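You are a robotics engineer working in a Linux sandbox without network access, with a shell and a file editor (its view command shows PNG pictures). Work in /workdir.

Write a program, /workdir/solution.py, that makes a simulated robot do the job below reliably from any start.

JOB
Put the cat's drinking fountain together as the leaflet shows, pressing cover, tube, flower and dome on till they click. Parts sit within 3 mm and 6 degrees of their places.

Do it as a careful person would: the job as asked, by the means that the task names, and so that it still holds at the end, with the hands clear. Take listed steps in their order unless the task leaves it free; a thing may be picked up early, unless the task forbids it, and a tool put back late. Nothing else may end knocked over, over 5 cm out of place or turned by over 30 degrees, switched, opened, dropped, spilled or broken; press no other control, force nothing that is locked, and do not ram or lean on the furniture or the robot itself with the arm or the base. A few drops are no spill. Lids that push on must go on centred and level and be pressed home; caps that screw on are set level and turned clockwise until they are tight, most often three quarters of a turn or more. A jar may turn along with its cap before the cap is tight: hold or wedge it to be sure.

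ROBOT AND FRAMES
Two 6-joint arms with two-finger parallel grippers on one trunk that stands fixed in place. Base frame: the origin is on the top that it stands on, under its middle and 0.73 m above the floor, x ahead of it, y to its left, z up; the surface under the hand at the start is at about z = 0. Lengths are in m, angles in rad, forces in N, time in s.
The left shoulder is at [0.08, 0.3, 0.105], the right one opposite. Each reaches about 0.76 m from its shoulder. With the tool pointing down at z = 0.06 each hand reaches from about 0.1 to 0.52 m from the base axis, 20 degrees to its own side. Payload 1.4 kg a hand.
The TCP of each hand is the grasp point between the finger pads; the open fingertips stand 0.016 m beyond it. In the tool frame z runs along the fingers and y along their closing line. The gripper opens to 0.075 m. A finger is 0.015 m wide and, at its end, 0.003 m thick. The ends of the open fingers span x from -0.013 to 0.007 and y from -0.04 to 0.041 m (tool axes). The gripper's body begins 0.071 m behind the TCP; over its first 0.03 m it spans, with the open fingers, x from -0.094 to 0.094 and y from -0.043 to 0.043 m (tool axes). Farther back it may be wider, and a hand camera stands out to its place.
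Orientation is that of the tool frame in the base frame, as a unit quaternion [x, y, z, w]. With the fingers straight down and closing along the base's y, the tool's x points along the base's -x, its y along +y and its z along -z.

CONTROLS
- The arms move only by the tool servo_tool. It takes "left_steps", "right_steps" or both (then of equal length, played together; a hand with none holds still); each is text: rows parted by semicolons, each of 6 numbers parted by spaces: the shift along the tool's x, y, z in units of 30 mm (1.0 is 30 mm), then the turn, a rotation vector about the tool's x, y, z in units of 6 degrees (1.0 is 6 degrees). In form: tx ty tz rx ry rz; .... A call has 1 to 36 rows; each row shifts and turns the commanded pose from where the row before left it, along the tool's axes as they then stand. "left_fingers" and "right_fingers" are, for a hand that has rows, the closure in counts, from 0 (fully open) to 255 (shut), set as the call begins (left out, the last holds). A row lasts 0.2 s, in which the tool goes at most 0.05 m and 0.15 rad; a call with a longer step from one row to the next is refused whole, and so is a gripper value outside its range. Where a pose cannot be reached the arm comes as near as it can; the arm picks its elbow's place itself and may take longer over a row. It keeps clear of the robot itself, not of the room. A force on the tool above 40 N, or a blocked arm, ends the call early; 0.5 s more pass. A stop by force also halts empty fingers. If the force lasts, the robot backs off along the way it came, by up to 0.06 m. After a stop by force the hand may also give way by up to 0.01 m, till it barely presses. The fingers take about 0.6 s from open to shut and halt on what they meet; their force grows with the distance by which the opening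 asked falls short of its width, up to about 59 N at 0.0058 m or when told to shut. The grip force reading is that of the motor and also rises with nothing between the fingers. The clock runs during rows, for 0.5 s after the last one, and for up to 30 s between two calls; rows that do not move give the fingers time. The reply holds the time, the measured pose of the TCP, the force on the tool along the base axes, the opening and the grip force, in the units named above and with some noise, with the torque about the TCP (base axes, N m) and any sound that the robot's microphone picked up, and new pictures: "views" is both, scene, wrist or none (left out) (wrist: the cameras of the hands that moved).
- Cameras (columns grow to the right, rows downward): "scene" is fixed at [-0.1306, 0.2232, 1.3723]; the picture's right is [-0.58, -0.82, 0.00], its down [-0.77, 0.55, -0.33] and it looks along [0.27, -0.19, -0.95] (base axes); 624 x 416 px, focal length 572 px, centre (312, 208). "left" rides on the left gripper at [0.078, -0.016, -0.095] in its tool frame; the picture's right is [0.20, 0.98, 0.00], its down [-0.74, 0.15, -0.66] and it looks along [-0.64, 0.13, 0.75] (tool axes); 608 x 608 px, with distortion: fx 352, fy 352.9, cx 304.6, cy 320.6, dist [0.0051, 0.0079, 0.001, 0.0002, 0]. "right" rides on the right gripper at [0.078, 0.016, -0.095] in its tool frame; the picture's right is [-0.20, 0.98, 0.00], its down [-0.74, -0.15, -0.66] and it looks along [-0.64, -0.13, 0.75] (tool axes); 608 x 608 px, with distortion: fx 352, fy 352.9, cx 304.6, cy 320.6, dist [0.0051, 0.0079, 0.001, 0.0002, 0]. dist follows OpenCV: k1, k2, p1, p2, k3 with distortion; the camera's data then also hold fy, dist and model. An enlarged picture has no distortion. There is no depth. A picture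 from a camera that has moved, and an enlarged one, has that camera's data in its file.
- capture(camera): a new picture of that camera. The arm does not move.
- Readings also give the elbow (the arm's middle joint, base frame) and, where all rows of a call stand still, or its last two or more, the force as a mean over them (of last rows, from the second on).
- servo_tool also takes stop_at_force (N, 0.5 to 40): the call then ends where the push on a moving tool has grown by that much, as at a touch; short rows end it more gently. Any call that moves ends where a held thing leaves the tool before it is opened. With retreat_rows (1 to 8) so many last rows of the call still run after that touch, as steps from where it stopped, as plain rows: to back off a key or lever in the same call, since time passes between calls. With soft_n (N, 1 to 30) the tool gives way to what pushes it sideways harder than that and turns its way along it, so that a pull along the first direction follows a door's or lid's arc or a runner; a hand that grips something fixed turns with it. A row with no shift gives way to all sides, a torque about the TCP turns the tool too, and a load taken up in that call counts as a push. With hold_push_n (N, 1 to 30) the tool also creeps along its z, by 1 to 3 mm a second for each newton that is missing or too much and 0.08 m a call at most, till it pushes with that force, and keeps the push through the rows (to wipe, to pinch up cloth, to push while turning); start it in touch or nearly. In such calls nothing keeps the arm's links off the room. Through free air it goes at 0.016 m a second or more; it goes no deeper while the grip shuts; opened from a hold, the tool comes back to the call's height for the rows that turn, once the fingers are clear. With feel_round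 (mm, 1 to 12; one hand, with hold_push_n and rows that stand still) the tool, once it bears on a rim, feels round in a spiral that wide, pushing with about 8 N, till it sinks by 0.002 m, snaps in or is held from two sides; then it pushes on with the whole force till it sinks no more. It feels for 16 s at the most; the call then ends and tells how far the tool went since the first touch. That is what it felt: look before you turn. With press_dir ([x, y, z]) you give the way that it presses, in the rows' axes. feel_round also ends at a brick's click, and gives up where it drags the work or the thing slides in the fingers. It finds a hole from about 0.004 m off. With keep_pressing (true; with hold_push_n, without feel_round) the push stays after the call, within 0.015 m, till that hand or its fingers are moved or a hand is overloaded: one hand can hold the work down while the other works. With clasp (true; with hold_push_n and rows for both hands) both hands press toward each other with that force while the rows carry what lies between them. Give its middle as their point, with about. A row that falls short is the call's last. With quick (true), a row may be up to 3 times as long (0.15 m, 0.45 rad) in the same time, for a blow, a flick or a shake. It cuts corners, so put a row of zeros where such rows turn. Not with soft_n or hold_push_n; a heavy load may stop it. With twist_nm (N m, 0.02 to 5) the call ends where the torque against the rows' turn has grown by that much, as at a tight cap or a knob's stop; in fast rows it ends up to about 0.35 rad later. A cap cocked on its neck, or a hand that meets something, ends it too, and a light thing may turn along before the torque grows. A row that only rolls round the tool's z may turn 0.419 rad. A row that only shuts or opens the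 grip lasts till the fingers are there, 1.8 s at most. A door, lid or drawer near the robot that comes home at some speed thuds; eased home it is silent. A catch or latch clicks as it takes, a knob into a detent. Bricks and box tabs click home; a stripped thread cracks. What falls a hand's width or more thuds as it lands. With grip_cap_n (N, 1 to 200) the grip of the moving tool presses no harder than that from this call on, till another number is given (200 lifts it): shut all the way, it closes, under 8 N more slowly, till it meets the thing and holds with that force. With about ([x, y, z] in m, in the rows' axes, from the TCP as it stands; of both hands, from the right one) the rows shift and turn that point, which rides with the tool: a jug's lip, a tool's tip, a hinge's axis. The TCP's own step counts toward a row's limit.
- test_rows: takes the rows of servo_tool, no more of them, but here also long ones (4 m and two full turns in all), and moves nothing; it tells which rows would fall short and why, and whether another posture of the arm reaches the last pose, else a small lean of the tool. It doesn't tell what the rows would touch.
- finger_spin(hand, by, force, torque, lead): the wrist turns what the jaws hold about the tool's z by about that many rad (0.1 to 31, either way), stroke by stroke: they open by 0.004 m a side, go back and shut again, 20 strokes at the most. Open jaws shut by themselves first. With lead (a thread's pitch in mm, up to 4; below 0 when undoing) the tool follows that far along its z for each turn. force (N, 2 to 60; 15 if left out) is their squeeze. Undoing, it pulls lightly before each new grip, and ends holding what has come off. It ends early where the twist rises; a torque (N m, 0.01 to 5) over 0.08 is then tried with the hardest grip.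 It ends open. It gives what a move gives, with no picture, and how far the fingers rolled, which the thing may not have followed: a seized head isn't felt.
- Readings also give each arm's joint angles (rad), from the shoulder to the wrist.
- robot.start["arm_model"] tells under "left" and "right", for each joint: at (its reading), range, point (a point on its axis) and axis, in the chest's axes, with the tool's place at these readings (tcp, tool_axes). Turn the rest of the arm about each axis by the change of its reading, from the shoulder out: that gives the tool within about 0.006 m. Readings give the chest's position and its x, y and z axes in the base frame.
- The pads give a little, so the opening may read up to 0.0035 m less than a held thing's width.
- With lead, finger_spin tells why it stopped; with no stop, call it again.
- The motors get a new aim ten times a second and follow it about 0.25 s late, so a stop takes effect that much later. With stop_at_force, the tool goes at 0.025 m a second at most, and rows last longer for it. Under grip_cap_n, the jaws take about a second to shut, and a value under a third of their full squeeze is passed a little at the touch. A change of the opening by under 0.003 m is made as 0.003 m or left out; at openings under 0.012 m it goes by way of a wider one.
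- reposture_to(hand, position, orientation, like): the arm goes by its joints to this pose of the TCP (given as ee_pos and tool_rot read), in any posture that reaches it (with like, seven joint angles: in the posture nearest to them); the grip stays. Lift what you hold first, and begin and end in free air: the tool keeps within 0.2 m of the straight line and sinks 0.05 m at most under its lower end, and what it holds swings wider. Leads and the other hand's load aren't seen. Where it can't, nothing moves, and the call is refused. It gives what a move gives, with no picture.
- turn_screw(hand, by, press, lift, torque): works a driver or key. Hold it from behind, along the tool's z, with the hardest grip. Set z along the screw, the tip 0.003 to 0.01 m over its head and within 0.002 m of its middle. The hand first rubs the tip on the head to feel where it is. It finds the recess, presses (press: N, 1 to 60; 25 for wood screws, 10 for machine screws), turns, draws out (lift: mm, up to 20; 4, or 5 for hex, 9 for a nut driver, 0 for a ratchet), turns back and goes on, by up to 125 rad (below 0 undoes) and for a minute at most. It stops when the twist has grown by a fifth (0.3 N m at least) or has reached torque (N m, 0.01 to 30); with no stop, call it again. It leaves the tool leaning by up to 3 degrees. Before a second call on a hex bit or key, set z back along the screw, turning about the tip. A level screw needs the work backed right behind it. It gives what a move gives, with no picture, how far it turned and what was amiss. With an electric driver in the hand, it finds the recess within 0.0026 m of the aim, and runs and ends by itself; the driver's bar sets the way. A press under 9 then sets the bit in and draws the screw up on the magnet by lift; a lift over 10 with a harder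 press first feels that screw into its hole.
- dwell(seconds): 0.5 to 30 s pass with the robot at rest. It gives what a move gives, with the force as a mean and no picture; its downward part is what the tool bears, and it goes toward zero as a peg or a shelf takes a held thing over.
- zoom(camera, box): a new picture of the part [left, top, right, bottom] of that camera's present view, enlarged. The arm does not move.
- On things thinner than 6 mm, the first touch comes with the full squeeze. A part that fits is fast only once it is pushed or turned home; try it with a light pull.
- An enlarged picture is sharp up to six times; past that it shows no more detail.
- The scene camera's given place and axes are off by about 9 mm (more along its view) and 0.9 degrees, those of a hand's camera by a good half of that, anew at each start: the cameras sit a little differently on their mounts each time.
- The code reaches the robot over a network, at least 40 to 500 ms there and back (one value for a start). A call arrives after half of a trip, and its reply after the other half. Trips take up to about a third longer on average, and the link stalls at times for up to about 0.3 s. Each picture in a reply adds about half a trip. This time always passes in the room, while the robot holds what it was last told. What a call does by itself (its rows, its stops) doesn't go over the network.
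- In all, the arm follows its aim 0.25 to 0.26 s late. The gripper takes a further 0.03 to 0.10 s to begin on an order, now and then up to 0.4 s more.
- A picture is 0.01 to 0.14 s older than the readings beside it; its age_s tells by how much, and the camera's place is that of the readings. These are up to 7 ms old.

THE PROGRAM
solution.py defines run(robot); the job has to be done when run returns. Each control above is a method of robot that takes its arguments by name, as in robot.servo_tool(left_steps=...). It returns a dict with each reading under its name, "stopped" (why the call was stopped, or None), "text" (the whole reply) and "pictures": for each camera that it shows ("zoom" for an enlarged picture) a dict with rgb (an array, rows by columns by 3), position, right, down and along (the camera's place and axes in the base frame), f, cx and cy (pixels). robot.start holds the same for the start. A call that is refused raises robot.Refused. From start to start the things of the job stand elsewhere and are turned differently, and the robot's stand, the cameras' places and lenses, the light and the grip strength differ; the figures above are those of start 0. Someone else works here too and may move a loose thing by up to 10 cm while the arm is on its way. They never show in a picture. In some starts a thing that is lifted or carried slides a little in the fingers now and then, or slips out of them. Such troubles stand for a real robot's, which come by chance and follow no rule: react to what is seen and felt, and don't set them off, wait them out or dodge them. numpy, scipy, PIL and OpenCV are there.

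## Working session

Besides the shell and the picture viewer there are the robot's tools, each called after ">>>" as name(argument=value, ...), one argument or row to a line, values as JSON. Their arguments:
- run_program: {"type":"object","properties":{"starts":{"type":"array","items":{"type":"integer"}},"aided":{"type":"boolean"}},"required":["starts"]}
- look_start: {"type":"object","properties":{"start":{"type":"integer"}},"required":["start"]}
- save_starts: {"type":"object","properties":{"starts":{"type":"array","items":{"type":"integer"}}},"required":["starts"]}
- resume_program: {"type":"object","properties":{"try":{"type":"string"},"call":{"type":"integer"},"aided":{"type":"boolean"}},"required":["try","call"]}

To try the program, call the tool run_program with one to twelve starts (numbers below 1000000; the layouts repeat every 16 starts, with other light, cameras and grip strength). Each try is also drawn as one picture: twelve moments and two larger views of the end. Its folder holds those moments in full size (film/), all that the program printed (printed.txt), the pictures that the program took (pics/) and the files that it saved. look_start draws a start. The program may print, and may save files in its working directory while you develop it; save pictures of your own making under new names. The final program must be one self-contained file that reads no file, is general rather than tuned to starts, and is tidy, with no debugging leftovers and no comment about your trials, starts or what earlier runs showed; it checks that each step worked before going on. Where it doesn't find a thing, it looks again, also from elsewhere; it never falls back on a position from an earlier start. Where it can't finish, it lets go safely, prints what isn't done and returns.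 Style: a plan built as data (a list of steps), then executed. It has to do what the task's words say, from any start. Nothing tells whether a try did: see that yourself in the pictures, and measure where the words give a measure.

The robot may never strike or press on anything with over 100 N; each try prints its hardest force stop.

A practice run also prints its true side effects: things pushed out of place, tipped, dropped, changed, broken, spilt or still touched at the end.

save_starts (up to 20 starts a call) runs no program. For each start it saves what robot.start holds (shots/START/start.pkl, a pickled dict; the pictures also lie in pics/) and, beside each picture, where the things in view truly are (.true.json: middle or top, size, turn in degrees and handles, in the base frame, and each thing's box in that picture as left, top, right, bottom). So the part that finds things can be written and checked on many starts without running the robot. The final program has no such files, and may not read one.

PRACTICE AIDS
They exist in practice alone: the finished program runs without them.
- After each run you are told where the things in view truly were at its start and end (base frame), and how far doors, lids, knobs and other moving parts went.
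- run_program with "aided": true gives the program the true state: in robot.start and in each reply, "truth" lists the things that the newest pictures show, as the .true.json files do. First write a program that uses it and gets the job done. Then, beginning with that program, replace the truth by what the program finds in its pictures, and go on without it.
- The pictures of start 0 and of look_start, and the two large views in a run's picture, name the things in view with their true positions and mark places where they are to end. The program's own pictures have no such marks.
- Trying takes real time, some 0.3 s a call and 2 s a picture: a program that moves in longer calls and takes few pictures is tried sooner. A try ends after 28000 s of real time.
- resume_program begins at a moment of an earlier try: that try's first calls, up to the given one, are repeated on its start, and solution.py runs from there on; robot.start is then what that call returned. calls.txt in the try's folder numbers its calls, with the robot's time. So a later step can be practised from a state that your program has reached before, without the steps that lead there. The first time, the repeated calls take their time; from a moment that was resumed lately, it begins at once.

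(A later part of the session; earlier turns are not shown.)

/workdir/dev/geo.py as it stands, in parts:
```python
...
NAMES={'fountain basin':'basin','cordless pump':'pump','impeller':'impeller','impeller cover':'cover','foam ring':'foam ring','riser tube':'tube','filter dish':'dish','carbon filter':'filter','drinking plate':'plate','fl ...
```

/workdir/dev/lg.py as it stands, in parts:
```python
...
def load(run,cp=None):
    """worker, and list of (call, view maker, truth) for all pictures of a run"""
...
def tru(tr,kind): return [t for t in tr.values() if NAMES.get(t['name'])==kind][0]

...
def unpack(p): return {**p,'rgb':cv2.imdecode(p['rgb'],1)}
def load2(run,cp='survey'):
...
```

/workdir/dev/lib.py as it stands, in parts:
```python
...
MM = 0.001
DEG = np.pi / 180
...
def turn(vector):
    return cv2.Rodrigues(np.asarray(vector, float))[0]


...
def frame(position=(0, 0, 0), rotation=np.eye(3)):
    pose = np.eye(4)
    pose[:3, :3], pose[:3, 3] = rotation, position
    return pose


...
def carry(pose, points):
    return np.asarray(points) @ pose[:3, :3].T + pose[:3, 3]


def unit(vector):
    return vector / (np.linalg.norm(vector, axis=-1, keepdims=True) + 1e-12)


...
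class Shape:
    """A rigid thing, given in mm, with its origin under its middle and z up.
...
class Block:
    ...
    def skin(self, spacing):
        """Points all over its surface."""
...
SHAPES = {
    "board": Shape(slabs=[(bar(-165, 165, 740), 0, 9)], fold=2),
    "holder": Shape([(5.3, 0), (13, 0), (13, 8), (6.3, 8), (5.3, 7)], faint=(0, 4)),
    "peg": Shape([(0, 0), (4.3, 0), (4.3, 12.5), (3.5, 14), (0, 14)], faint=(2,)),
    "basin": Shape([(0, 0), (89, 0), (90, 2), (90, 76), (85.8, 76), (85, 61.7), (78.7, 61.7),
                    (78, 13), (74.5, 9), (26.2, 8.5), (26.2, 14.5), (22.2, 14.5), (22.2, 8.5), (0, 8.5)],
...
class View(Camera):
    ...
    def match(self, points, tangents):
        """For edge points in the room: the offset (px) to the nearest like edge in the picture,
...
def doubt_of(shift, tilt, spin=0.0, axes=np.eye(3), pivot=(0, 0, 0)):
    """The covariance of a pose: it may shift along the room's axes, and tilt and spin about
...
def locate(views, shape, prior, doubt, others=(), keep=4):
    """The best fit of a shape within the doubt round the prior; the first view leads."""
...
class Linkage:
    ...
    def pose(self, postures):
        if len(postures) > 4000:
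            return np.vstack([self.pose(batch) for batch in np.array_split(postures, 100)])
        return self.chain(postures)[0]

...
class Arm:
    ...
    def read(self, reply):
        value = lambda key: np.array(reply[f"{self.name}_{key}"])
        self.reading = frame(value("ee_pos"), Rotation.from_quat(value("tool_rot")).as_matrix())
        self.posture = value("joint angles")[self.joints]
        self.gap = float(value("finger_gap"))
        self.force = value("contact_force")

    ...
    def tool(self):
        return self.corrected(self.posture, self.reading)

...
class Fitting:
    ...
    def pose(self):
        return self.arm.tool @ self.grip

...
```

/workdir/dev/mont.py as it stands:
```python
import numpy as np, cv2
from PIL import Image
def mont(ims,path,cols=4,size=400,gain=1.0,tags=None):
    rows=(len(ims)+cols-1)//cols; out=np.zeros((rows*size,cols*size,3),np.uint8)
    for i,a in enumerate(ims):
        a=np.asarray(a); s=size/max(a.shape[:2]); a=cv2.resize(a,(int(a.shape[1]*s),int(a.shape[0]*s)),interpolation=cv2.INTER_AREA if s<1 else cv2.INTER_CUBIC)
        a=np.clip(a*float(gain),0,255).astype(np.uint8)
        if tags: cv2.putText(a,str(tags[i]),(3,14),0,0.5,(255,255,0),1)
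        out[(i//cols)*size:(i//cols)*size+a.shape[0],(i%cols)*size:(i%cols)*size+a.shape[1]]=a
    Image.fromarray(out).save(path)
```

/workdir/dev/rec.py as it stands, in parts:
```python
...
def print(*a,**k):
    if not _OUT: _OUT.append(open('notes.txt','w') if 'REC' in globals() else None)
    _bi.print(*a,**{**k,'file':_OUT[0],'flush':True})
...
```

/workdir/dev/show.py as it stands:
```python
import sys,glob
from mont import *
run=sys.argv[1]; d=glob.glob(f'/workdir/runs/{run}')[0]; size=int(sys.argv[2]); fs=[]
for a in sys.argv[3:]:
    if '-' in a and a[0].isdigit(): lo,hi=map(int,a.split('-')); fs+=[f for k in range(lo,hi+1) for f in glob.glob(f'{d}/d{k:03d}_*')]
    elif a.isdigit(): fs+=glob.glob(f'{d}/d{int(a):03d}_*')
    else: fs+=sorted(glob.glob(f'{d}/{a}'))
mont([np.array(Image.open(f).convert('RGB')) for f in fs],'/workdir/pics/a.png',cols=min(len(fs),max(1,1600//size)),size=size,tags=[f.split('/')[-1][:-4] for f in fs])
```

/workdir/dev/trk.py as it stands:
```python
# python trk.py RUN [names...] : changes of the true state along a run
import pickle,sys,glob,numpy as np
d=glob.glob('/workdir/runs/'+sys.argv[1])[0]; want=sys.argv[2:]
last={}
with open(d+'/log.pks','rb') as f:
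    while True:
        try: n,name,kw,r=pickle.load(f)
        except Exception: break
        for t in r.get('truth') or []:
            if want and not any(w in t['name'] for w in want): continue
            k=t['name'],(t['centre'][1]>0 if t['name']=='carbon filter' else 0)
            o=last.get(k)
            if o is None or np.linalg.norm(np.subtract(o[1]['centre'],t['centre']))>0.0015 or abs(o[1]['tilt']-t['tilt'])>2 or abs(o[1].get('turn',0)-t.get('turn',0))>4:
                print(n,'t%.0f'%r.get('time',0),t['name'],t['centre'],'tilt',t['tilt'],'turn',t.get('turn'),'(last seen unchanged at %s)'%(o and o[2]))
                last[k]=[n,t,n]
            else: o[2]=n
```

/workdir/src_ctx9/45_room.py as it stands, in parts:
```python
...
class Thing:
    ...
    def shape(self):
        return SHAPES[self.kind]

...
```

```bash
cd /workdir/dev; cat geo.py | head -20; cat ../src/20_view.py | sed -n 1,142p
```

```text
from lib import *
from mont import *
import pickle,time
def bar(x0,x1,w,a=0):
    p=np.array([[x0,-w/2],[x1,-w/2],[x1,w/2],[x0,w/2]]); c,s=np.cos(a),np.sin(a); return p@np.array([[c,s],[-s,c]])
P={}
P['cordless pump']=(dict(R=21,h=24.5,rc=12.7,ri=10.2,H=29,hf=24.5,r1=7,r2=5.5,h2=23),lambda p:Shape([(0,0),(p['R'],0),(p['R'],p['h']),(p['rc'],p['h']),(p['rc'],p['H']),(p['ri'],p['H']),(p['ri'],p['hf']),(p['r1'],p['hf']),(p['r2'],p['h2']),(p['r2'],10),(0,10)],faint=(9,)),['R'])
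P['impeller']=(dict(rm=5,h1=14,h2=15.2,R=9,H=24.5,rh=3,w=1.2,Rv=9),lambda p:Shape([(0,0),(p['rm'],0),(p['rm'],p['h1']),(p['R'],p['h1']),(p['R'],p['h2']),(p['rh'],p['h2']),(p['rh'],p['H']),(0,p['H'])],faint=(5,),slabs=[(bar(p['rh'],p['Rv'],p['w'],k*np.pi/3),p['h2'],p['H']) for k in range(6)],fold=6),['R'])
P['foam ring']=(dict(R=29,r=21.5,H=19),lambda p:Shape([(p['r'],0),(p['R'],0),(p['R'],p['H']),(p['r'],p['H'])]),['R'])
P['impeller cover']=(dict(R=16.5,h1=14,r2=15.5,h2=15,rn=4.8,h3=22.5,rt=4,H=24,rd=3),lambda p:Shape([(0,0),(p['R'],0),(p['R'],p['h1']),(p['r2'],p['h2']),(p['rn'],p['h2']),(p['rn'],p['h3']),(p['rt'],p['H']),(p['rd'],p['H']),(0,p['H'])],faint=(5,)),['R'])
P['riser tube']=(dict(R=8,r=5,H=58),lambda p:Shape([(p['r'],0),(p['R'],0),(p['R'],p['H']),(p['r'],p['H'])]),['R'])
P['flower dome']=(dict(R=16,h1=10,r2=13,h2=14.5,r3=7,h3=17.3,H=18),lambda p:Shape([(0,0),(p['R'],0),(p['R'],p['h1']),(p['r2'],p['h2']),(p['r3'],p['h3']),(0,p['H'])],faint=(3,4)),['R'])
P['filter dish']=(dict(R=83.5,h1=9,h2=12,ri=72,hf=2.5,rh=16.5,H=25,r=8.5,ro=74,w=3,hd=11),lambda p:Shape([(p['r'],0),(p['ro'],0),(p['ro'],p['h1']),(p['R'],p['h1']),(p['R'],p['h2']),(p['ri'],p['h2']),(p['ri'],p['hf']),(p['rh'],p['hf']),(p['rh'],p['H']),(p['r'],p['H'])],slabs=[(bar(p['rh'],p['ri'],p['w'],a),p['hf'],p['hd']) for a in (np.pi/2,-np.pi/2)],fold=2),['R'])
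P['drinking plate']=(dict(R=90,h1=7,h2=10,rh=14,H=24,r=8.5,hh=10),lambda p:Shape([(p['r'],p['h1']),(p['R'],p['h1']),(p['R'],p['h2']),(p['rh'],p['hh']),(p['rh'],p['H']),(p['r'],p['H'])]),['R'])
P['fountain basin']=(dict(R=90,H=76,ri=86,hl=62,rl=78,hf=4,ro=26,hr=8,rr=22.5,rb=88,rc=74,hc=7),lambda p:Shape([(0,0),(p['rb'],0),(p['R'],2),(p['R'],p['H']),(p['ri'],p['H']),(p['ri'],p['hl']),(p['rl'],p['hl']),(p['rl'],p['hc']),(p['rc'],p['hf']),(p['ro'],p['hf']),(p['ro'],p['hr']),(p['rr'],p['hr']),(p['rr'],p['hf']),(0,p['hf'])],faint=(2,)),['R'])
P['holder']=(dict(R=13,H=10,r1=6.3,r=5.3,h=9),lambda p:Shape([(p['r'],0),(p['R'],0),(p['R'],p['H']),(p['r1'],p['H']),(p['r'],p['h'])]),['R'])
P['peg']=(dict(R=4.3,h=12.5,r=3.5,H=14),lambda p:Shape([(0,0),(p['R'],0),(p['R'],p['h']),(p['r'],p['H']),(0,p['H'])],faint=(2,)),['H'])
P['flower spout']=(dict(R=13,H=26,r=5,hp=14,r0=8),lambda p:Shape([(p['r'],0),(p['R'],0),(p['R'],p['H']),(p['r'],p['H'])]),['R'])
def campose(p): return frame(p['position'],Rotation.from_matrix(np.c_[p['right'],p['down'],p['along']]).as_matrix())
def draw(v,items,gain=1.5,scale=1):

# ---------------------------------------------------------------- pictures and model fitting

class Camera:
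    """A pinhole camera at a pose, with the bodies that stand in its way."""

    def __init__(self, picture):
        self.f = float(picture["f"])
        self.centre = np.array([picture["cx"], picture["cy"]]) - 0.5
        self.size = np.array(np.shape(picture["rgb"])[1::-1])
        self.pose, self.blockers = np.eye(4), []

    @property
    def eye(self):
        return self.pose[:3, 3]

    def project(self, points):
        local = (points - self.eye) @ self.pose[:3, :3]
        return self.centre + self.f * local[..., :2] / np.maximum(local[..., 2:], 0.01)

    def rays(self, pixels):
        flat = (np.asarray(pixels) - self.centre) / self.f
        return np.concatenate([flat, np.ones_like(flat[..., :1])], -1) @ self.pose[:3, :3].T

    def contains(self, pixels, margin=4):
        return np.all((pixels > margin) & (pixels < self.size - 1 - margin), -1)

    def hidden(self, points, others=()):
        hidden = ~self.contains(self.project(points))
        for shape, pose in [*others, *self.blockers]:
            back = inverse(pose)
            hidden[~hidden] = shape.hides(carry(back, points[~hidden]), carry(back, self.eye))
        return hidden

    def visible_edges(self, shape, pose, others=()):
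        """The edge points and tangents of a shape, in its own frame, that are in plain view."""
        points, tangents = shape.edges(carry(inverse(pose), self.eye))
        seen = ~self.hidden(carry(pose, points), [(shape, pose), *others])
        return points[seen], tangents[seen]

    def share_seen(self, shape, pose, others):
        """How much of what a shape turns toward the camera is not hidden by anything else."""
        points = shape.edges(carry(inverse(pose), self.eye))[0]
        points = points[::len(points) // 90 + 1]
        points = carry(pose, points[~shape.hides(points, carry(inverse(pose), self.eye))])
        return np.mean(~self.hidden(points, [other for other in others if other[0] is not shape]))

    def edge_normals(self, points, tangents):
        along = self.project(points + tangents * 1e-4) - self.project(points)
        return unit(along[..., ::-1] * [-1, 1])


class View(Camera):
    """One picture, and the edges that it shows."""
    BINS = 8

    def __init__(self, picture):
        super().__init__(picture)
        self.rgb = np.asarray(picture["rgb"], np.uint8)
        if "dist" in picture:
            lens, ideal = np.eye(3), np.diag([self.f, self.f, 1.0])
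            lens[0, 0], lens[1, 1] = self.f, picture.get("fy", self.f)
            lens[:2, 2] = ideal[:2, 2] = self.centre
            maps = cv2.initUndistortRectifyMap(lens, np.asarray(picture["dist"], float), None,
                                               ideal, tuple(map(int, self.size)), cv2.CV_32FC1)
            self.rgb = cv2.remap(self.rgb, *maps, cv2.INTER_CUBIC, borderMode=cv2.BORDER_REPLICATE)
        self._find_edges(0.8 if "dist" in picture else 1.2)

    def _find_edges(self, blur):
        image = cv2.GaussianBlur(self.rgb.astype(np.float32), (0, 0), blur)
        grey = image.mean(2)
        layers = np.dstack([grey, 0.5 * (image[..., 0] - image[..., 2])])
        gx, gy = (cv2.Scharr(layers, cv2.CV_32F, *d, scale=1 / 32) for d in ((1, 0), (0, 1)))
        xx, yy, xy = (gx * gx).sum(2), (gy * gy).sum(2), (gx * gy).sum(2)
        strength = np.sqrt(xx + yy)
        heading = 0.5 * np.arctan2(2 * xy, xx - yy)
        relative = strength / np.sqrt(cv2.GaussianBlur(grey, (0, 0), 3) + 10)
        level = 100 * relative / (np.percentile(relative[grey < 250], 30) + 0.002)
        level = np.minimum(level, 30000)
        found = cv2.Canny((level * np.cos(heading)).astype(np.int16),
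                          (level * np.sin(heading)).astype(np.int16), 330, 600, L2gradient=True)
        found[:3], found[-3:], found[:, :3], found[:, -3:] = 0, 0, 0, 0
        rows, columns = np.nonzero(found)
        self.headings = heading[rows, columns]
        normals = polar(1, self.headings)
        pixels = np.c_[columns, rows].astype(np.float32)
        before, low, middle, high, after = (sample(strength, pixels + k * normals)
                                            for k in (-2.7 * blur, -1, 0, 1, 2.7 * blur))
        peak = np.clip(0.5 * (high - low) / np.maximum(2 * middle - low - high, 1e-6), -0.7, 0.7)
        crisp = np.minimum(before, after) < 0.42 * middle
        self.edge_points = (pixels + peak[:, None] * normals)[crisp]
        self.headings = self.headings[crisp]
        self.contrasts = relative[rows, columns][crisp]
        faintness = np.maximum(-np.log2(self.contrasts), 0) * blur
        self.edge_tree = cKDTree(np.c_[self.edge_points, polar(3, 2 * self.headings), faintness])

    @cached_property
    def gaps(self):
        """For each direction, every pixel's distance (in quarters) to the next edge that runs so."""
        gaps = np.empty((self.BINS, *self.size[::-1]), np.uint8)
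        for k in range(self.BINS):
            alike = np.cos(2 * (self.headings - k * np.pi / self.BINS)) > np.cos(48 * DEG)
            alike &= self.contrasts > 0.25
            empty = np.ones(self.size[::-1], np.uint8)
            columns, rows = np.round(self.edge_points[alike]).astype(int).T
            empty[rows, columns] = 0
            gaps[k] = 4 * np.minimum(cv2.distanceTransform(empty, cv2.DIST_L2, 3), 63) + 0.5
        return gaps

    @cached_property
    def free(self):
        """For each pixel: 0 where the hand hides the room, rising to 1 well inside the rest."""
        columns, rows = (np.arange(0, size, 8) + 3.5 for size in self.size)
        pixels = np.stack(np.meshgrid(columns, rows), -1).reshape(-1, 2)
        seen = ~self.hidden(self.eye + 0.3 * self.rays(pixels)).reshape(len(rows), len(columns))
        inside = cv2.distanceTransform(seen.astype(np.uint8), cv2.DIST_L2, 3)
        return cv2.resize(np.clip(inside / 4 - 0.3, 0, 1), tuple(map(int, self.size))) ** 3

    def match(self, points, tangents):
        """For edge points in the room: the offset (px) to the nearest like edge in the picture,
        the distance to it, and how the offset changes as the point moves."""
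        pixels, normals = self.project(points), self.edge_normals(points, tangents)
        headings = np.arctan2(normals[:, 1], normals[:, 0])
        _, nearest = self.edge_tree.query(np.c_[pixels, polar(3, 2 * headings), 0 * headings])
        apart = self.edge_points[nearest] - pixels
        offsets = np.sum(apart * normals, 1)
        aside = np.abs(apart[:, 0] * normals[:, 1] - apart[:, 1] * normals[:, 0])
        distance = np.hypot(offsets, np.maximum(aside - 1.5, 0))
        distance = np.hypot(distance, np.maximum(1.8 - 6 * self.contrasts[nearest], 0))
        distance[np.cos(2 * (self.headings[nearest] - headings)) < 0.6] += 50
        depth = (points - self.eye) @ self.pose[:3, 2]
        slope = np.c_[self.f * normals, -np.sum((pixels - self.centre) * normals, 1)]
        return offsets, distance, slope / depth[:, None] @ self.pose[:3, :3].T


def sample(image, pixels):
    """Interpolated values of an image at the given (column, row) places."""
    count = len(pixels)
    padded = np.resize(np.asarray(pixels, np.float32), (count // 1000 + 1, 1000, 2))
    values = cv2.remap(image, padded, None, cv2.INTER_LINEAR, borderMode=cv2.BORDER_REPLICATE)
    return values.reshape(-1, *image.shape[2:])[:count]
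```

```bash
cd /workdir/dev; cat > t62.py <<'E'
from lg import *
import re
from multiprocessing import Pool
def tp(t,shape): return frame(np.array(t['centre'])-Z*shape.height/2)
def job(d):
    w,V,R=load2(d.split('/')[-1],'tube'); out=[]; on=False
    for l in open(d+'/notes.txt'):
        if 'STEP tube' in l: on=True
        if 'STEP dish' in l: break
        m=re.match(r'#(\d+) t\d+ compare (\w)',l)
        if on and m:
            mk,tr=V[int(m[1])]
            try: D,T,B=(tp(tru(tr,k),SHAPES[k]) for k in('dish','tube','basin'))
            except Exception: continue
            if D[2,3]<0.1: continue
            v=mk(); S=SHAPES; D=frame(D[:3,3],turn(Z*DEG*tru(tr,'dish').get('turn_deg',tru(tr,'dish').get('turn',90) or 90)))
            rest=[(S['cover'],frame([*T[:2,3],0.0435]))]
            ft=locate([v],S['tube'],T,doubt_of(2.5*MM,.5*DEG,0,pivot=Z*.058),[(S['dish'],D),(S['basin'],B)]+rest)
            fb=locate([v],S['basin'],B,doubt_of(2.5*MM,.5*DEG,0,pivot=Z*.076),[(S['dish'],D),(S['tube'],T)])
            sh=Shape([(9.4, 0), (74, 0), (74, 12), (83.5, 12), (83.5, 14), (73, 14), (72, 3.5),(19, 3.5), (19, 25), (9.4, 25)])
            fd=locate([v],sh,D,doubt_of(2.5*MM,1.5*DEG),[(S['basin'],fb.pose),(S['tube'],ft.pose)])
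            e=v.eye-D[:3,3]; az=np.arctan2(e[1],e[0]); el=np.arcsin(unit(e)[2]); Rz=turn(-az*Z)
            ed=fd.pose[:3,3]-D[:3,3]; et=carry(ft.pose,Z*.058)-carry(T,Z*.058); eb=carry(fb.pose,Z*.076)-carry(B,Z*.076)
            out.append((d[-3:],int(m[1]),m[2],az/DEG,el/DEG,np.linalg.norm(e),Rz@(ed-et)/MM,Rz@(ed-eb)/MM,ft.support,ft.count,fb.support,fd.support))
    return out
if __name__=='__main__':
    ds=[d for d in sorted(glob.glob('/workdir/runs/039_*')) if os.path.exists(d+'/cp_dish.pkl')]
    res=Pool(4).map(job,ds); pickle.dump(res,open('t62.pkl','wb'))
    for out in res:
        groups={}
        for o in out: groups.setdefault((o[0],o[2],round(o[3]/8)*8,round(o[4]/4)*4),[]).append(o)
        for k,g in groups.items(): print(k,len(g),'d %.2f'%g[0][5],'dish-tube',np.mean([o[6] for o in g],0).round(1),'dish-basin',np.mean([o[7] for o in g],0).round(1),'sup',np.mean([o[8:] for o in g],0).round(2))
E
nproc; python - <<'E'
import json
print(json.load(open('/workdir/shots/0/pics/000_scene.true.json'))if 0 else '')
E
time python t62.py
```

```text
2

('112', 'r', -120, 16) 1 d 0.31 dish-tube [-1.3 -0.9  2.3] dish-basin [ 1.9 -0.6  1.2] sup [ 0.8 98.   0.6  0.5]
('112', 'r', -168, 12) 2 d 0.31 dish-tube [-3.4  0.4 -0.3] dish-basin [-0.7  0.4 -0.2] sup [  0.8 109.3   0.5   0.5]
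('112', 'r', -168, 16) 2 d 0.31 dish-tube [-3.4  0.5 -0.5] dish-basin [0.4 0.6 0.2] sup [ 0.8 91.5  0.5  0.5]
('115', 'r', -120, 16) 4 d 0.28 dish-tube [-1.8 -0.5 -0.7] dish-basin [ 0.5 -0.   0.3] sup [ 0.8 79.1  0.5  0.5]
('119', 'r', -120, 16) 1 d 0.28 dish-tube [-2.9 -0.1 -1. ] dish-basin [0.4 0.2 0.1] sup [  0.8 105.3   0.6   0.5]
('119', 'r', -152, 12) 12 d 0.29 dish-tube [-2.  -0.2  0.4] dish-basin [1.4 0.4 0.5] sup [  0.8 113.6   0.6   0.5]
('121', 'r', -168, 12) 1 d 0.27 dish-tube [-3.5 -0.7  1.6] dish-basin [-1.6 -0.5  0.1] sup [  0.8 100.8   0.5   0.5]
('121', 'r', -112, 8) 6 d 0.29 dish-tube [-0.4 -0.2 -0.6] dish-basin [4.3 0.5 0.6] sup [  0.7 135.7   0.5   0.5]
('121', 'r', -112, 12) 4 d 0.30 dish-tube [-1.9 -0.5  0.5] dish-basin [3.4 0.1 0.8] sup [  0.7 103.3   0.6   0.5]
('124', 'r', -144, 16) 1 d 0.28 dish-tube [-2.8 -1.1 -2.1] dish-basin [-1.5 -0.8 -0.6] sup [ 0.7 83.5  0.5  0.6]
('124', 'r', -104, 16) 9 d 0.27 dish-tube [-3.2  0.3 -1.1] dish-basin [0.2 0.2 0.5] sup [ 0.8 89.   0.5  0.6]
('124', 'r', -104, 20) 7 d 0.27 dish-tube [-3.3  0.2 -0.9] dish-basin [0.2 0.1 0.4] sup [ 0.7 68.2  0.5  0.7]
('124', 'r', 176, 12) 1 d 0.27 dish-tube [-3.8 -0.7 -0.4] dish-basin [-0.4 -0.1 -0.3] sup [  0.8 105.4   0.6   0.5]
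('124', 'r', -112, 8) 4 d 0.29 dish-tube [-1.   0.1  0.8] dish-basin [ 4.3 -0.2  0.7] sup [  0.8 123.2   0.6   0.6]
('124', 'r', -112, 12) 2 d 0.29 dish-tube [-1.7  0.5 -0.2] dish-basin [3.9 0.2 1. ] sup [  0.8 107.7   0.7   0.6]
('125', 'r', -120, 12) 6 d 0.29 dish-tube [-0.2 -0.3 -1.2] dish-basin [ 3.9 -0.1  1. ] sup [  0.8 118.7   0.6   0.5]
('126', 'r', -120, 12) 14 d 0.27 dish-tube [-1.9  0.3 -1.6] dish-basin [1.5 0.1 0.4] sup [  0.8 106.9   0.6   0.5]
('126', 'r', -112, 8) 1 d 0.29 dish-tube [ 0.6 -0.2 -0.8] dish-basin [ 4.  -0.1  1. ] sup [  0.8 139.5   0.6   0.5]
('126', 'r', -120, 16) 5 d 0.29 dish-tube [-2.8  0.4 -1.8] dish-basin [0.7 0.2 0.3] sup [ 0.8 94.7  0.6  0.5]
('127', 'r', -96, 16) 1 d 0.29 dish-tube [-2.7 -1.  -1.3] dish-basin [ 1.2 -0.5  1.2] sup [ 0.9 96.2  0.5  0.6]
('127', 'r', -168, 8) 3 d 0.29 dish-tube [-0.3 -0.4 -0.6] dish-basin [4.4 0.3 1.7] sup [  0.8 106.    0.6   0.5]
('127', 'r', -168, 12) 1 d 0.29 dish-tube [ 0.  -0.1 -0.8] dish-basin [4.6 0.4 1.5] sup [ 0.8 87.4  0.7  0.5]
real	0m26.536s
user	0m45.028s
sys	0m2.797s
```

```bash
cd /workdir/dev; python ent.py '039_*' flower dome | cut -c1-150
```

```text
112 flower 877 entered [ 0.3 -0.5  3.3  0.1  0.   0.2] [-3.9, 3.4, -1.2] | true [1. 0. 4.] tilt 0 seat tilt 0
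112 flower 891 set [-0.  -0.  -0.  -0.  -0.1 -0. ] [1.1, -1.5, 3.8] | true [-1.  0.  0.] tilt 0 seat tilt 0
112 dome 931 entered [ 0.2  0.7  1.3 -0.4  0.6  0.2] [-5.9, -6.5, -2.2] | true [0. 1. 1.] tilt 1 seat tilt 0
112 dome 944 set [-0.3 -0.1 -0.1 -0.1  0.1 -0.1] [-5.8, -4.8, -0.3] | true [0. 0. 0.] tilt 0 seat tilt 0
115 flower 853 entered [ 1.  -0.6  6.2  0.  -0.2  0. ] [-5.4, 4.6, -1.6] | true [ 0. -1.  7.] tilt 0 seat tilt 0
115 flower 863 entered [ 0.5  0.2  6.8 -0.1  0.2  0.1] [-1.3, 0.5, -0.1] | true [0. 0. 7.] tilt 0 seat tilt 0
115 flower 882 entered [ 0.7 -0.7  3.2  0.4  0.4 -0.1] [-2.3, 1.6, -0.5] | true [ 0. -1.  3.] tilt 1 seat tilt 0
115 flower 894 set [ 0.5 -0.8 -0.2  0.1 -0.  -0.1] [2.3, -2.6, 5.3] | true [0. 0. 0.] tilt 0 seat tilt 0
115 dome 929 entered [-0.3 -0.7  4.4  0.2  0.2 -0.1] [-2.8, 2.5, -1.3] | true [ 0. -1.  5.] tilt 1 seat tilt 0
115 dome 941 set [-0.2  0.4 -0.4 -0.  -0.   0.1] [-2.0, 2.2, 0.0] | true [0. 0. 0.] tilt 0 seat tilt 0
119 flower 903 entered [ 0.3 -0.7  2.   0.3  0.4 -0. ] [-3.4, 3.2, -0.7] | true [ 0. -1.  3.] tilt 1 seat tilt 0
119 flower 918 set [-0.2 -1.   0.1  0.  -0.1  0. ] [1.4, -0.6, 4.4] | true [0. 0. 0.] tilt 0 seat tilt 0
    dome: the right arm's push ended early (stopped in row 2 (right hand): the force on the to
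    dome: the fingers did not close on the dome
    dome: the right arm's push ended early (stopped in row 2 (right hand): the force on the to
119 dome 1041 entered [-0.1  0.7  2.3 -0.7  0.2  0.1] [-0.4, -0.2, 0.2] | true [ 0. -1.  2.] tilt 1 seat tilt 0
119 dome 1054 set [-0.  -0.3 -0.2 -0.1 -0.1 -0.1] [-4.8, -3.3, -1.2] | true [1. 0. 0.] tilt 0 seat tilt 0
121 flower 730 entered [ 0.6 -1.2  7.5 -0.1  0.  -0.1] [-4.0, 3.3, 1.5] | true [0. 2. 8.] tilt 0 seat tilt 0
121 flower 737 entered [ 0.6 -1.2  7.4 -0.2 -0.2 -0.1] [-1.5, 0.7, 2.8] | true [1. 2. 8.] tilt 0 seat tilt 0
121 flower 746 entered [ 0.6 -1.8  6.9 -0.  -0.1 -0.1] [-5.2, 4.2, -2.1] | true [0. 0. 8.] tilt 0 seat tilt 0
121 flower 755 entered [ 0.2 -1.6  6.9 -0.1  0.1 -0.1] [-5.1, 3.4, -0.1] | true [1. 0. 8.] tilt 0 seat tilt 0
121 flower 764 entered [ 0.6 -2.2  7.3 -0.  -0.1 -0.2] [-2.0, 2.5, 0.4] | true [0. 2. 8.] tilt 0 seat tilt 0
121 flower 770 entered [ 0.6 -1.6  6.6 -0.1 -0.  -0.1] [-4.3, 4.7, -1.9] | true [0. 1. 7.] tilt 1 seat tilt 0
    flower: the flower does not go onto its seat
121 flower 797 entered [ 0.4 -1.7  2.   0.1  0.3 -0.1] [-4.7, 4.1, -1.2] | true [0. 0. 3.] tilt 1 seat tilt 0
121 flower 810 set [-0.6 -1.9  0.  -0.2  0.  -0.1] [-1.5, 0.3, 2.8] | true [0. 0. 0.] tilt 0 seat tilt 0
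121 dome 855 entered [ 0.5  1.   4.2 -0.4  0.2  0.1] [-0.2, -0.5, 0.2] | true [0. 1. 4.] tilt 0 seat tilt 0
121 dome 870 set [-0.4  0.1  0.  -0.2  0.1 -0. ] [-2.6, -1.8, 1.0] | true [0. 0. 0.] tilt 0 seat tilt 0
124 flower 812 entered [ 0.3  0.1  4.2  0.3 -0.   0.2] [-3.2, 4.0, -1.8] | true [-1. -1.  5.] tilt 0 seat tilt 0
124 flower 828 set [ 0.1 -0.5  0.   0.  -0.1 -0. ] [1.6, -1.8, 4.7] | true [0. 0. 0.] tilt 0 seat tilt 0
124 dome 868 entered [ 0.4 -0.7  6.6 -0.  -0.2 -0.1] [0.0, 0.0, 2.0] | true [ 0. -1.  7.] tilt 1 seat tilt 0
124 dome 874 entered [-0.6 -0.2  6.6  0.1  0.1 -0.1] [3.0, -3.6, 2.7] | true [0. 0. 7.] tilt 1 seat tilt 0
124 dome 880 entered [ 0.1 -0.7  5.6  0.2  0.  -0. ] [0.4, -0.1, 1.2] | true [ 0. -1.  6.] tilt 1 seat tilt 0
124 dome 893 entered [ 0.1 -0.9  1.1  0.7  0.5 -0. ] [-4.8, 4.4, -1.3] | true [0. 0. 2.] tilt 2 seat tilt 0
124 dome 908 set [ 0.5  0.  -0.  -0.2 -0.1  0.1] [-0.8, 1.4, 2.1] | true [0. 0. 0.] tilt 0 seat tilt 0
125 flower 776 entered [ 0.4  0.2  1.4 -0.4  0.5 -0.1] [-3.4, -2.9, -2.1] | true [0. 0. 2.] tilt 0 seat tilt 0
125 flower 791 set [ 0.9  0.8 -0.2  0.1 -0.   0. ] [-3.1, -2.6, 1.7] | true [1. 0. 0.] tilt 1 seat tilt 0
125 dome 826 entered [-0.2  0.8  2.8 -0.5  0.5  0. ] [-0.8, -0.7, 0.6] | true [1. 1. 3.] tilt 1 seat tilt 0
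125 dome 840 set [-0.1  0.3  0.2  0.1 -0.1  0.1] [-1.6, -1.6, 1.2] | true [0. 0. 0.] tilt 0 seat tilt 0
```

```bash
cd /workdir; awk '/STEP flower/{f=1} f' runs/039_start119/notes.txt | grep -v compare | cut -c1-190 | sed -n 4,48p; python dev/trk.py 039_start119 dome | cut -c1-100 | head -8
```

```text
#926 t1626 inspect dome sup 0.72 n178 err[-1.8 -1.2  1.8] tilt 0.4/0 pic 196
#932 t1636 take dome sup 0.79 n173 err[1.  0.8 1.9] tilt 1.6/0 pic 197 [ 2.8  1.8  0.1 -1.2  0.   0. ]
#943 t1661   !! stopped in row 2 (right hand): the force on the tool passed its limit at 44 N (the readings are from after the stop); the commanded pose is now the measured one None
#943 t1661 cut []
dome: the right arm's push ended early (stopped in row 2 (right hand): the force on the tool passed its limit at 44 N (the readings are from after the stop); the commanded pose is now the me
#949 t1671 inspect flower sup 0.66 n260 err[-0.8 -1.8  0.8] tilt 0.1/0 pic 198
#949 t1671 fountain [ 1.2 -2.3  0. ]
#955 t1682 inspect dome sup 0.74 n179 err[-0.1 -1.   2.3] tilt 1.0/0 pic 199
#961 t1695 take dome sup 0.80 n170 err[ 0.7 -0.5  2.1] tilt 1.3/0 pic 200 [ 0.8  0.5 -0.3 -0.2 -0.3  0. ]
#969 t1710 reached [ 2.7 -3.3 -4.4  0.3 -0.3  0.2]
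#969 t1710 gap 0.0483
dome: the fingers did not close on the dome
#977 t1722 inspect flower sup 0.65 n263 err[-0.8 -1.   0.7] tilt 0.1/0 pic 201
#977 t1722 fountain [ 1.2 -1.6  0. ]
#983 t1734 inspect dome sup 0.73 n186 err[0.8 0.8 2.9] tilt 1.0/0 pic 202
#988 t1744 take dome sup 0.79 n172 err[ 0.6 -0.7  2. ] tilt 1.0/0 pic 203 [-0.1 -1.5 -0.9  0.2 -0.9  0. ]
#999 t1770   !! stopped in row 2 (right hand): the force on the tool passed its limit at 44 N (the readings are from after the stop); the commanded pose is now the measured one None
#999 t1770 cut []
dome: the right arm's push ended early (stopped in row 2 (right hand): the force on the tool passed its limit at 44 N (the readings are from after the stop); the commanded pose is now the me
#1006 t1787 inspect flower sup 0.72 n276 err[-0.7  2.3  2.1] tilt 0.2/0 pic 204
#1006 t1787 fountain [1.3 1.6 0. ]
#1012 t1800 inspect dome sup 0.71 n188 err[ 0.5 -0.   2.7] tilt 0.7/0 pic 205
#1017 t1808 take dome sup 0.80 n171 err[ 0.9 -1.4  2.2] tilt 0.6/0 pic 206 [ 0.5 -1.3 -0.6  0.8 -0.6  0. ]
#1022 t1818 reached [-0.3 -0.7  0.1 -0.1 -0.1 -0. ]
#1023 t1821 gap 0.0311
#1025 t1822 grip dome sup 0.70 n145 err[ 1.6 -1.6  2.4] tilt 0.7/0 pic 207 [-0.2 -0.6 -0.6 -0.1 -0.1  0. ]
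#1030 t1833 grip dome sup 0.72 n138 err[-2.1 -0.   1.6] tilt 0.9/1 pic 208 [ 0.1  0.4 -0.  -0.2 -0.1  0.1]
#1036 t1839 measure [-0.3  1.4 -0.7 -0.7  0.4  0.1] to home [-1.6  1.1 13.5 -0.7  0.4  0.1]
#1040 t1846 measure [ 0.1 -0.1 -0.2  0.1 -0.3 -0.1] to home [-0.6 -0.8 13.   0.4 -0.9 -0.2]
#1040 t1846 miss [0.3 0.6 1.1 0.1 0.4 0. ]
#1041 t1848 entered [-0.1  0.7  2.3 -0.7  0.2  0.1] [-0.4, -0.2, 0.2]
#1043 t1848 measure [ 0.3 -0.7 -0.1  0.2 -0.1 -0. ] to home [ 0.1 -0.   2.1 -0.5  0.2  0.1]
#1047 t1856 push 8 False [ 0.1 -0.3  0.3 -0.1 -0.2  0.1] [3.4, 2.8, 10.2]
#1048 t1857 push 13 False [-0.9  0.1 -0.3 -0.4 -0.1  0.1] [-0.4, -0.4, 11.7]
#1049 t1858 push 18 False [-0.8 -0.9 -1.  -0.5  0.   0.1] [1.8, 0.5, 17.3]
#1050 t1860 push 23 False [-1.6 -1.5 -1.7 -0.7  0.2  0.2] [-1.0, -0.8, 20.3]
#1051 t1861 still [-0.9, -1.0, 20.3]
#1052 t1862   !! None snap
#1052 t1862 push 28 True [-3.1 -2.5 -6.8 -1.4  0.9  0.2] [1.7, 0.7, 25.1]
#1053 t1864 still [1.0, -0.2, 25.3]
#1054 t1867 set [-0.  -0.3 -0.2 -0.1 -0.1 -0.1] [-4.8, -3.3, -1.2]
#1056 t1870 STEP dome True real 7553 cpu 278 rss 375
   truth [([0.376, -0.015, 0.134], 0)]
CHECKPOINT dome call 1056
0 t0 flower dome [0.367, -0.363, 0.018] tilt 0 turn None (last seen unchanged at None)
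1024 t1822 flower dome [0.365, -0.363, 0.039] tilt 0 turn None (last seen unchanged at 1023)
1029 t1833 flower dome [0.373, -0.014, 0.153] tilt 1 turn None (last seen unchanged at 1028)
1031 t1836 flower dome [0.374, -0.014, 0.147] tilt 1 turn None (last seen unchanged at 1030)
1037 t1843 flower dome [0.376, -0.017, 0.146] tilt 1 turn None (last seen unchanged at 1036)
1038 t1846 flower dome [0.375, -0.016, 0.147] tilt 1 turn None (last seen unchanged at 1037)
1041 t1848 flower dome [0.376, -0.016, 0.136] tilt 1 turn None (last seen unchanged at 1040)
1052 t1862 flower dome [0.376, -0.015, 0.134] tilt 0 turn None (last seen unchanged at 1051)
```

```bash
cd /workdir/dev; cat > t63.py <<'E'
import pickle,numpy as np,sys,glob
np.set_printoptions(precision=3,suppress=True,linewidth=200)
d=glob.glob('/workdir/runs/'+sys.argv[1])[0]; lo,hi=int(sys.argv[2]),int(sys.argv[3])
with open(d+'/log.pks','rb') as f:
    while True:
        try: n,name,kw,r=pickle.load(f)
        except Exception: break
        if n>hi: break
        if n>=lo and name=='servo_tool':
            h='left' if 'left_steps' in kw else 'right'
            print(n,h[0],len(kw[h+'_steps'].split(';')),r[h+'_ee_pos'],np.array(r[h+'_joint angles']),r[h+'_contact_force'],r[h+'_finger_gap'],str(r['stopped'] or '')[:30])
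E
python t63.py 039_start119 928 944; python t63.py 039_start119 1015 1023;  python show.py 039_start119 400 196 197 200 206; grep -n "" ../all.txt | grep -i -A22 "start 7" | cut -c1-130 | head -30
```

```text
929 r 4 [0.3716, -0.3425, 0.0686] [-0.101  0.227  0.     1.777  1.22   1.888  1.738] [1.5, 0.3, 1.1] 0.0485 
930 r 9 [0.3699, -0.3416, 0.0666] [-0.105  0.237  0.     1.772  1.229  1.881  1.728] [2.4, -0.4, -0.5] 0.0485 
931 r 9 [0.3677, -0.3466, 0.0659] [-0.11   0.243  0.     1.77   1.237  1.899  1.723] [-1.9, 0.3, -0.7] 0.0485 
933 r 10 [0.3701, -0.3508, 0.0531] [-0.103  0.246  0.     1.819  1.166  1.934  1.733] [-2.4, 3.1, 4.7] 0.0483 
934 r 9 [0.3703, -0.351, 0.0523] [-0.101  0.244  0.     1.824  1.159  1.939  1.731] [-1.8, 6.2, 7.4] 0.0483 
935 r 9 [0.3701, -0.3511, 0.0522] [-0.103  0.244  0.     1.826  1.159  1.937  1.73 ] [-3.0, 6.1, 10.6] 0.0483 
936 r 9 [0.3702, -0.3513, 0.0519] [-0.103  0.244  0.     1.826  1.155  1.939  1.728] [-6.0, 7.5, 9.4] 0.0481 
937 r 9 [0.3701, -0.3516, 0.0517] [-0.103  0.246  0.     1.826  1.157  1.939  1.731] [-5.3, 10.6, 12.7] 0.0481 
938 r 9 [0.3699, -0.3511, 0.052] [-0.105  0.246  0.     1.822  1.161  1.934  1.728] [-6.9, 10.3, 15.9] 0.0478 
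939 r 9 [0.3699, -0.3514, 0.0517] [-0.103  0.248  0.     1.824  1.161  1.937  1.73 ] [-5.0, 10.8, 19.7] 0.0478 
940 r 9 [0.3696, -0.3512, 0.0502] [-0.105  0.253  0.     1.822  1.161  1.934  1.728] [-8.6, 12.3, 20.2] 0.0476 
941 r 9 [0.3694, -0.3509, 0.0491] [-0.105  0.257  0.     1.824  1.161  1.934  1.728] [-6.5, 12.3, 21.3] 0.0476 
942 r 3 [0.3684, -0.3522, 0.0456] [-0.106  0.243  0.     1.854  1.126  1.939  1.716] [-8.5, 18.6, 33.3] 0.0471 
943 r 5 [0.3643, -0.3549, 0.0514] [-0.103  0.23   0.     1.848  1.154  1.962  1.723] [-1.3, 1.0, 2.8] 0.0485 stopped in row 2 (right hand):
1015 r 10 [0.3527, -0.3674, 0.0615] [-0.225  0.093  0.     1.967  0.902  1.395 -0.737] [-2.8, 2.1, -1.1] 0.0485 
1016 r 9 [0.352, -0.3672, 0.0613] [-0.232  0.099  0.     1.958  0.915  1.386 -0.733] [-2.9, 1.4, -1.2] 0.0485 
1018 r 10 [0.3604, -0.3648, 0.0396] [-0.227  0.136  0.     2.007  0.812  1.37  -0.724] [-0.8, -0.1, -1.3] 0.0485 
1019 r 9 [0.3604, -0.3647, 0.04] [-0.229  0.136  0.     2.005  0.813  1.368 -0.731] [-2.1, 0.5, -0.5] 0.0485 
1020 r 9 [0.3593, -0.3638, 0.0405] [-0.223  0.129  0.     2.011  0.813  1.374 -0.724] [0.5, 0.1, -0.6] 0.0485 
1021 r 3 [0.364, -0.3614, 0.029] [-0.213  0.157  0.     2.028  0.764  1.372 -0.717] [-0.2, -0.8, 1.8] 0.0485 
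1022 r 2 [0.3639, -0.3615, 0.0267] [-0.213  0.162  0.     2.033  0.756  1.372 -0.717] [-0.6, 0.2, 1.0] 0.0485 
1023 r 7 [0.3635, -0.3617, 0.0256] [-0.215  0.162  0.     2.037  0.75   1.372 -0.716] [0.3, -1.1, 2.9] 0.0311 
```

View /workdir/pics/a.png

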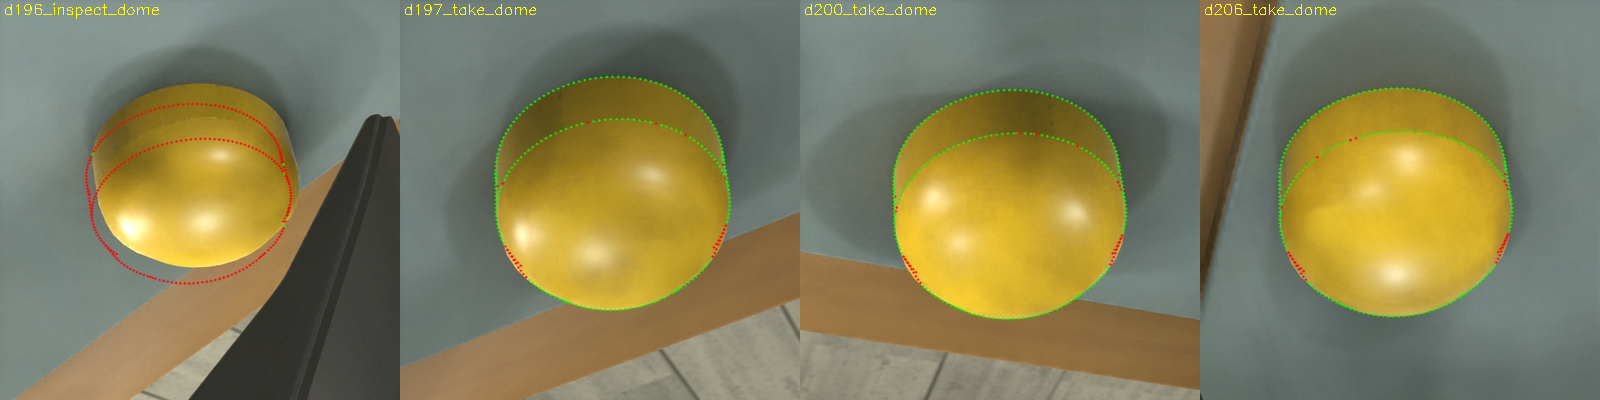

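```bash
cd /workdir/dev; cat > t64.py <<'E'
from lg import *
w,V,R=load2('039_start119','flower')
a=w.arms[1]; a.read(R[941][2]); print(a.tool.round(3))
for name,b in zip('tip tip root root palm wrist camera'.split(),a.blocks):
    p=carry(a.tool,b.skin(5*MM)); k=np.argmin(p[:,2]); print(name,p[k].round(3),'x',p[:,0].min().round(3),p[:,0].max().round(3),'y',p[:,1].min().round(3),p[:,1].max().round(3))
print(w.room.board.pose.round(3)); print([(t['name'],t['centre'],t.get('size')) for t in R[0][2]['truth'] if NAMES.get(t['name']) is None])
im=unpack(R[0][2]['pictures']['scene'])['rgb']; cv2.imwrite('/workdir/pics/a.png',cv2.resize(im[...,::-1],None,fx=2,fy=2))
E
python t64.py; cat ../src/50_space.py | sed -n 1,75p
```

```text
[[ 0.2  1.  -0.1  0.4]
 [ 0.9 -0.3 -0.3 -0.4]
 [-0.3  0.  -0.9  0.1]
 [ 0.   0.   0.   1. ]]
tip [ 0.3 -0.3  0. ] x 0.336 0.351 y -0.37 -0.335
tip [ 0.4 -0.4  0. ] x 0.388 0.405 y -0.384 -0.349
root [ 0.3 -0.3  0.1] x 0.321 0.355 y -0.407 -0.314
root [ 0.4 -0.3  0.1] x 0.377 0.428 y -0.422 -0.329
palm [ 0.3 -0.3  0.1] x 0.307 0.428 y -0.428 -0.299
wrist [ 0.3 -0.3  0.1] x 0.322 0.423 y -0.402 -0.277
camera [ 0.4 -0.2  0.1] x 0.34 0.444 y -0.333 -0.211
[[ 1.   0.  -0.   0.3]
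 [-0.   1.   0.  -0. ]
 [ 0.  -0.   1.   0. ]
 [ 0.   0.   0.   1. ]]
[('fountain leaflet', [0.63, -0.128, 0.133], [0.42, 0.193, 0.265]), ('drying board', [0.33, -0.015, 0.012], [0.74, 0.33, 0.023]), ('linen napkin', [0.568, -0.602, 0.131], None), ('hub leaflet', [0.61, -0.309, -0.207], [0.42, 0.193, 0.265]), ('badge stand leaflet', [0.175, -0.309, -0.207], [0.42, 0.193, 0.265])]


# ---------------------------------------------------------------- keeping clear

def thinned(points, spacing):
    cells = np.round(points / spacing).astype(np.int64) @ [1, 1 << 16, 1 << 32]
    return points[np.unique(cells, return_index=True)[1]]


def inside(points, low, high):
    x, y, z = points.T
    return (x > low[0]) & (x < high[0]) & (y > low[1]) & (y < high[1]) & (z > low[2]) & (z < high[2])


def distances(blocks, points, limit):
    """How far each point is from the nearest of the blocks, told up to the limit."""
    found = np.full(len(points), float(limit))
    for block in blocks:
        near = inside(points, block.hull.min_bound - limit, block.hull.max_bound + limit)
        found[near] = np.minimum(found[near], block.distance(points[near]))
    return found


class Space:
    """The free room for one arm. Its measures are the clearances from the floor and from each
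    body, the other arm last, told up to ENOUGH."""
    ENOUGH = 0.022

    def __init__(self, room, arm, without=(), alone=False):
        self.room, self.arm = room, arm
        clouds = room.clouds(*without) + [room.fence()] + ([] if alone else [arm.other.cloud()])
        clouds = [thinned(cloud, 2.5 * MM) for cloud in clouds]
        self.points = np.asfortranarray(np.vstack(clouds))
        self.owners = np.repeat(1 + np.arange(len(clouds)), [len(cloud) for cloud in clouds])
        self.tree = cKDTree(self.points)
        self.other_tree = None if alone else cKDTree(clouds[-1])

    def tally(self, lowest, indices, gaps):
        least = np.full(self.owners[-1] + 1, self.ENOUGH)
        least[0] = np.min(lowest[:, 2] - self.room.floor(lowest), initial=self.ENOUGH)
        near = gaps < self.ENOUGH
        np.minimum.at(least, self.owners[indices[near]], gaps[near])
        return least

    def for_hand(self, tool, gap):
        blocks = hand_blocks(round(gap / MM))
        corners = carry(tool, np.vstack([block.hull.points for block in blocks]))
        low, high = corners.min(0) - self.ENOUGH, corners.max(0) + self.ENOUGH
        near = np.flatnonzero(inside(self.points, low, high))
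        local = carry(inverse(tool), self.points[near])
        return self.tally(corners, near, distances(blocks, local, self.ENOUGH))

    def for_points(self, points, radius=0.0):
        gaps, indices = self.tree.query(points, distance_upper_bound=self.ENOUGH + radius)
        return self.tally(points - radius * Z, indices, gaps - radius)

    def for_posture(self, posture):
        """For the hand, the rest of the arm and the load, one after the other."""
        arm, tool, bones = self.arm, self.arm.true.pose(posture), self.arm.bones(posture)
        gaps = [self.for_hand(tool, arm.gap), self.for_points(bones[9:], ARM_RADIUS)]
        if self.other_tree:
            gaps[1][-1] = min(self.ENOUGH, self.other_tree.query(bones)[0].min() - ARM_RADIUS)
        if arm.held:
            skin = arm.held.shape.skin
            gaps.append(self.for_points(carry(tool @ arm.grip, skin[::max(1, len(skin) // 700)])))
        return np.concatenate(gaps)

    def route(self, goal, onward, tries):
        """A chain of postures from where the arm is to the goal. The robot has to agree to it,
        and to the onward postures."""
        ends, refused = np.array([self.arm.posture, goal]), []
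        places = self.arm.true.pose(ends)[:, :3, 3]
        gaps = np.array([self.for_posture(end) for end in ends])
        slack = np.minimum(gaps - 1.5 * MM, gaps / 2)
        if gaps[1].min() < -0.5 * MM:
```

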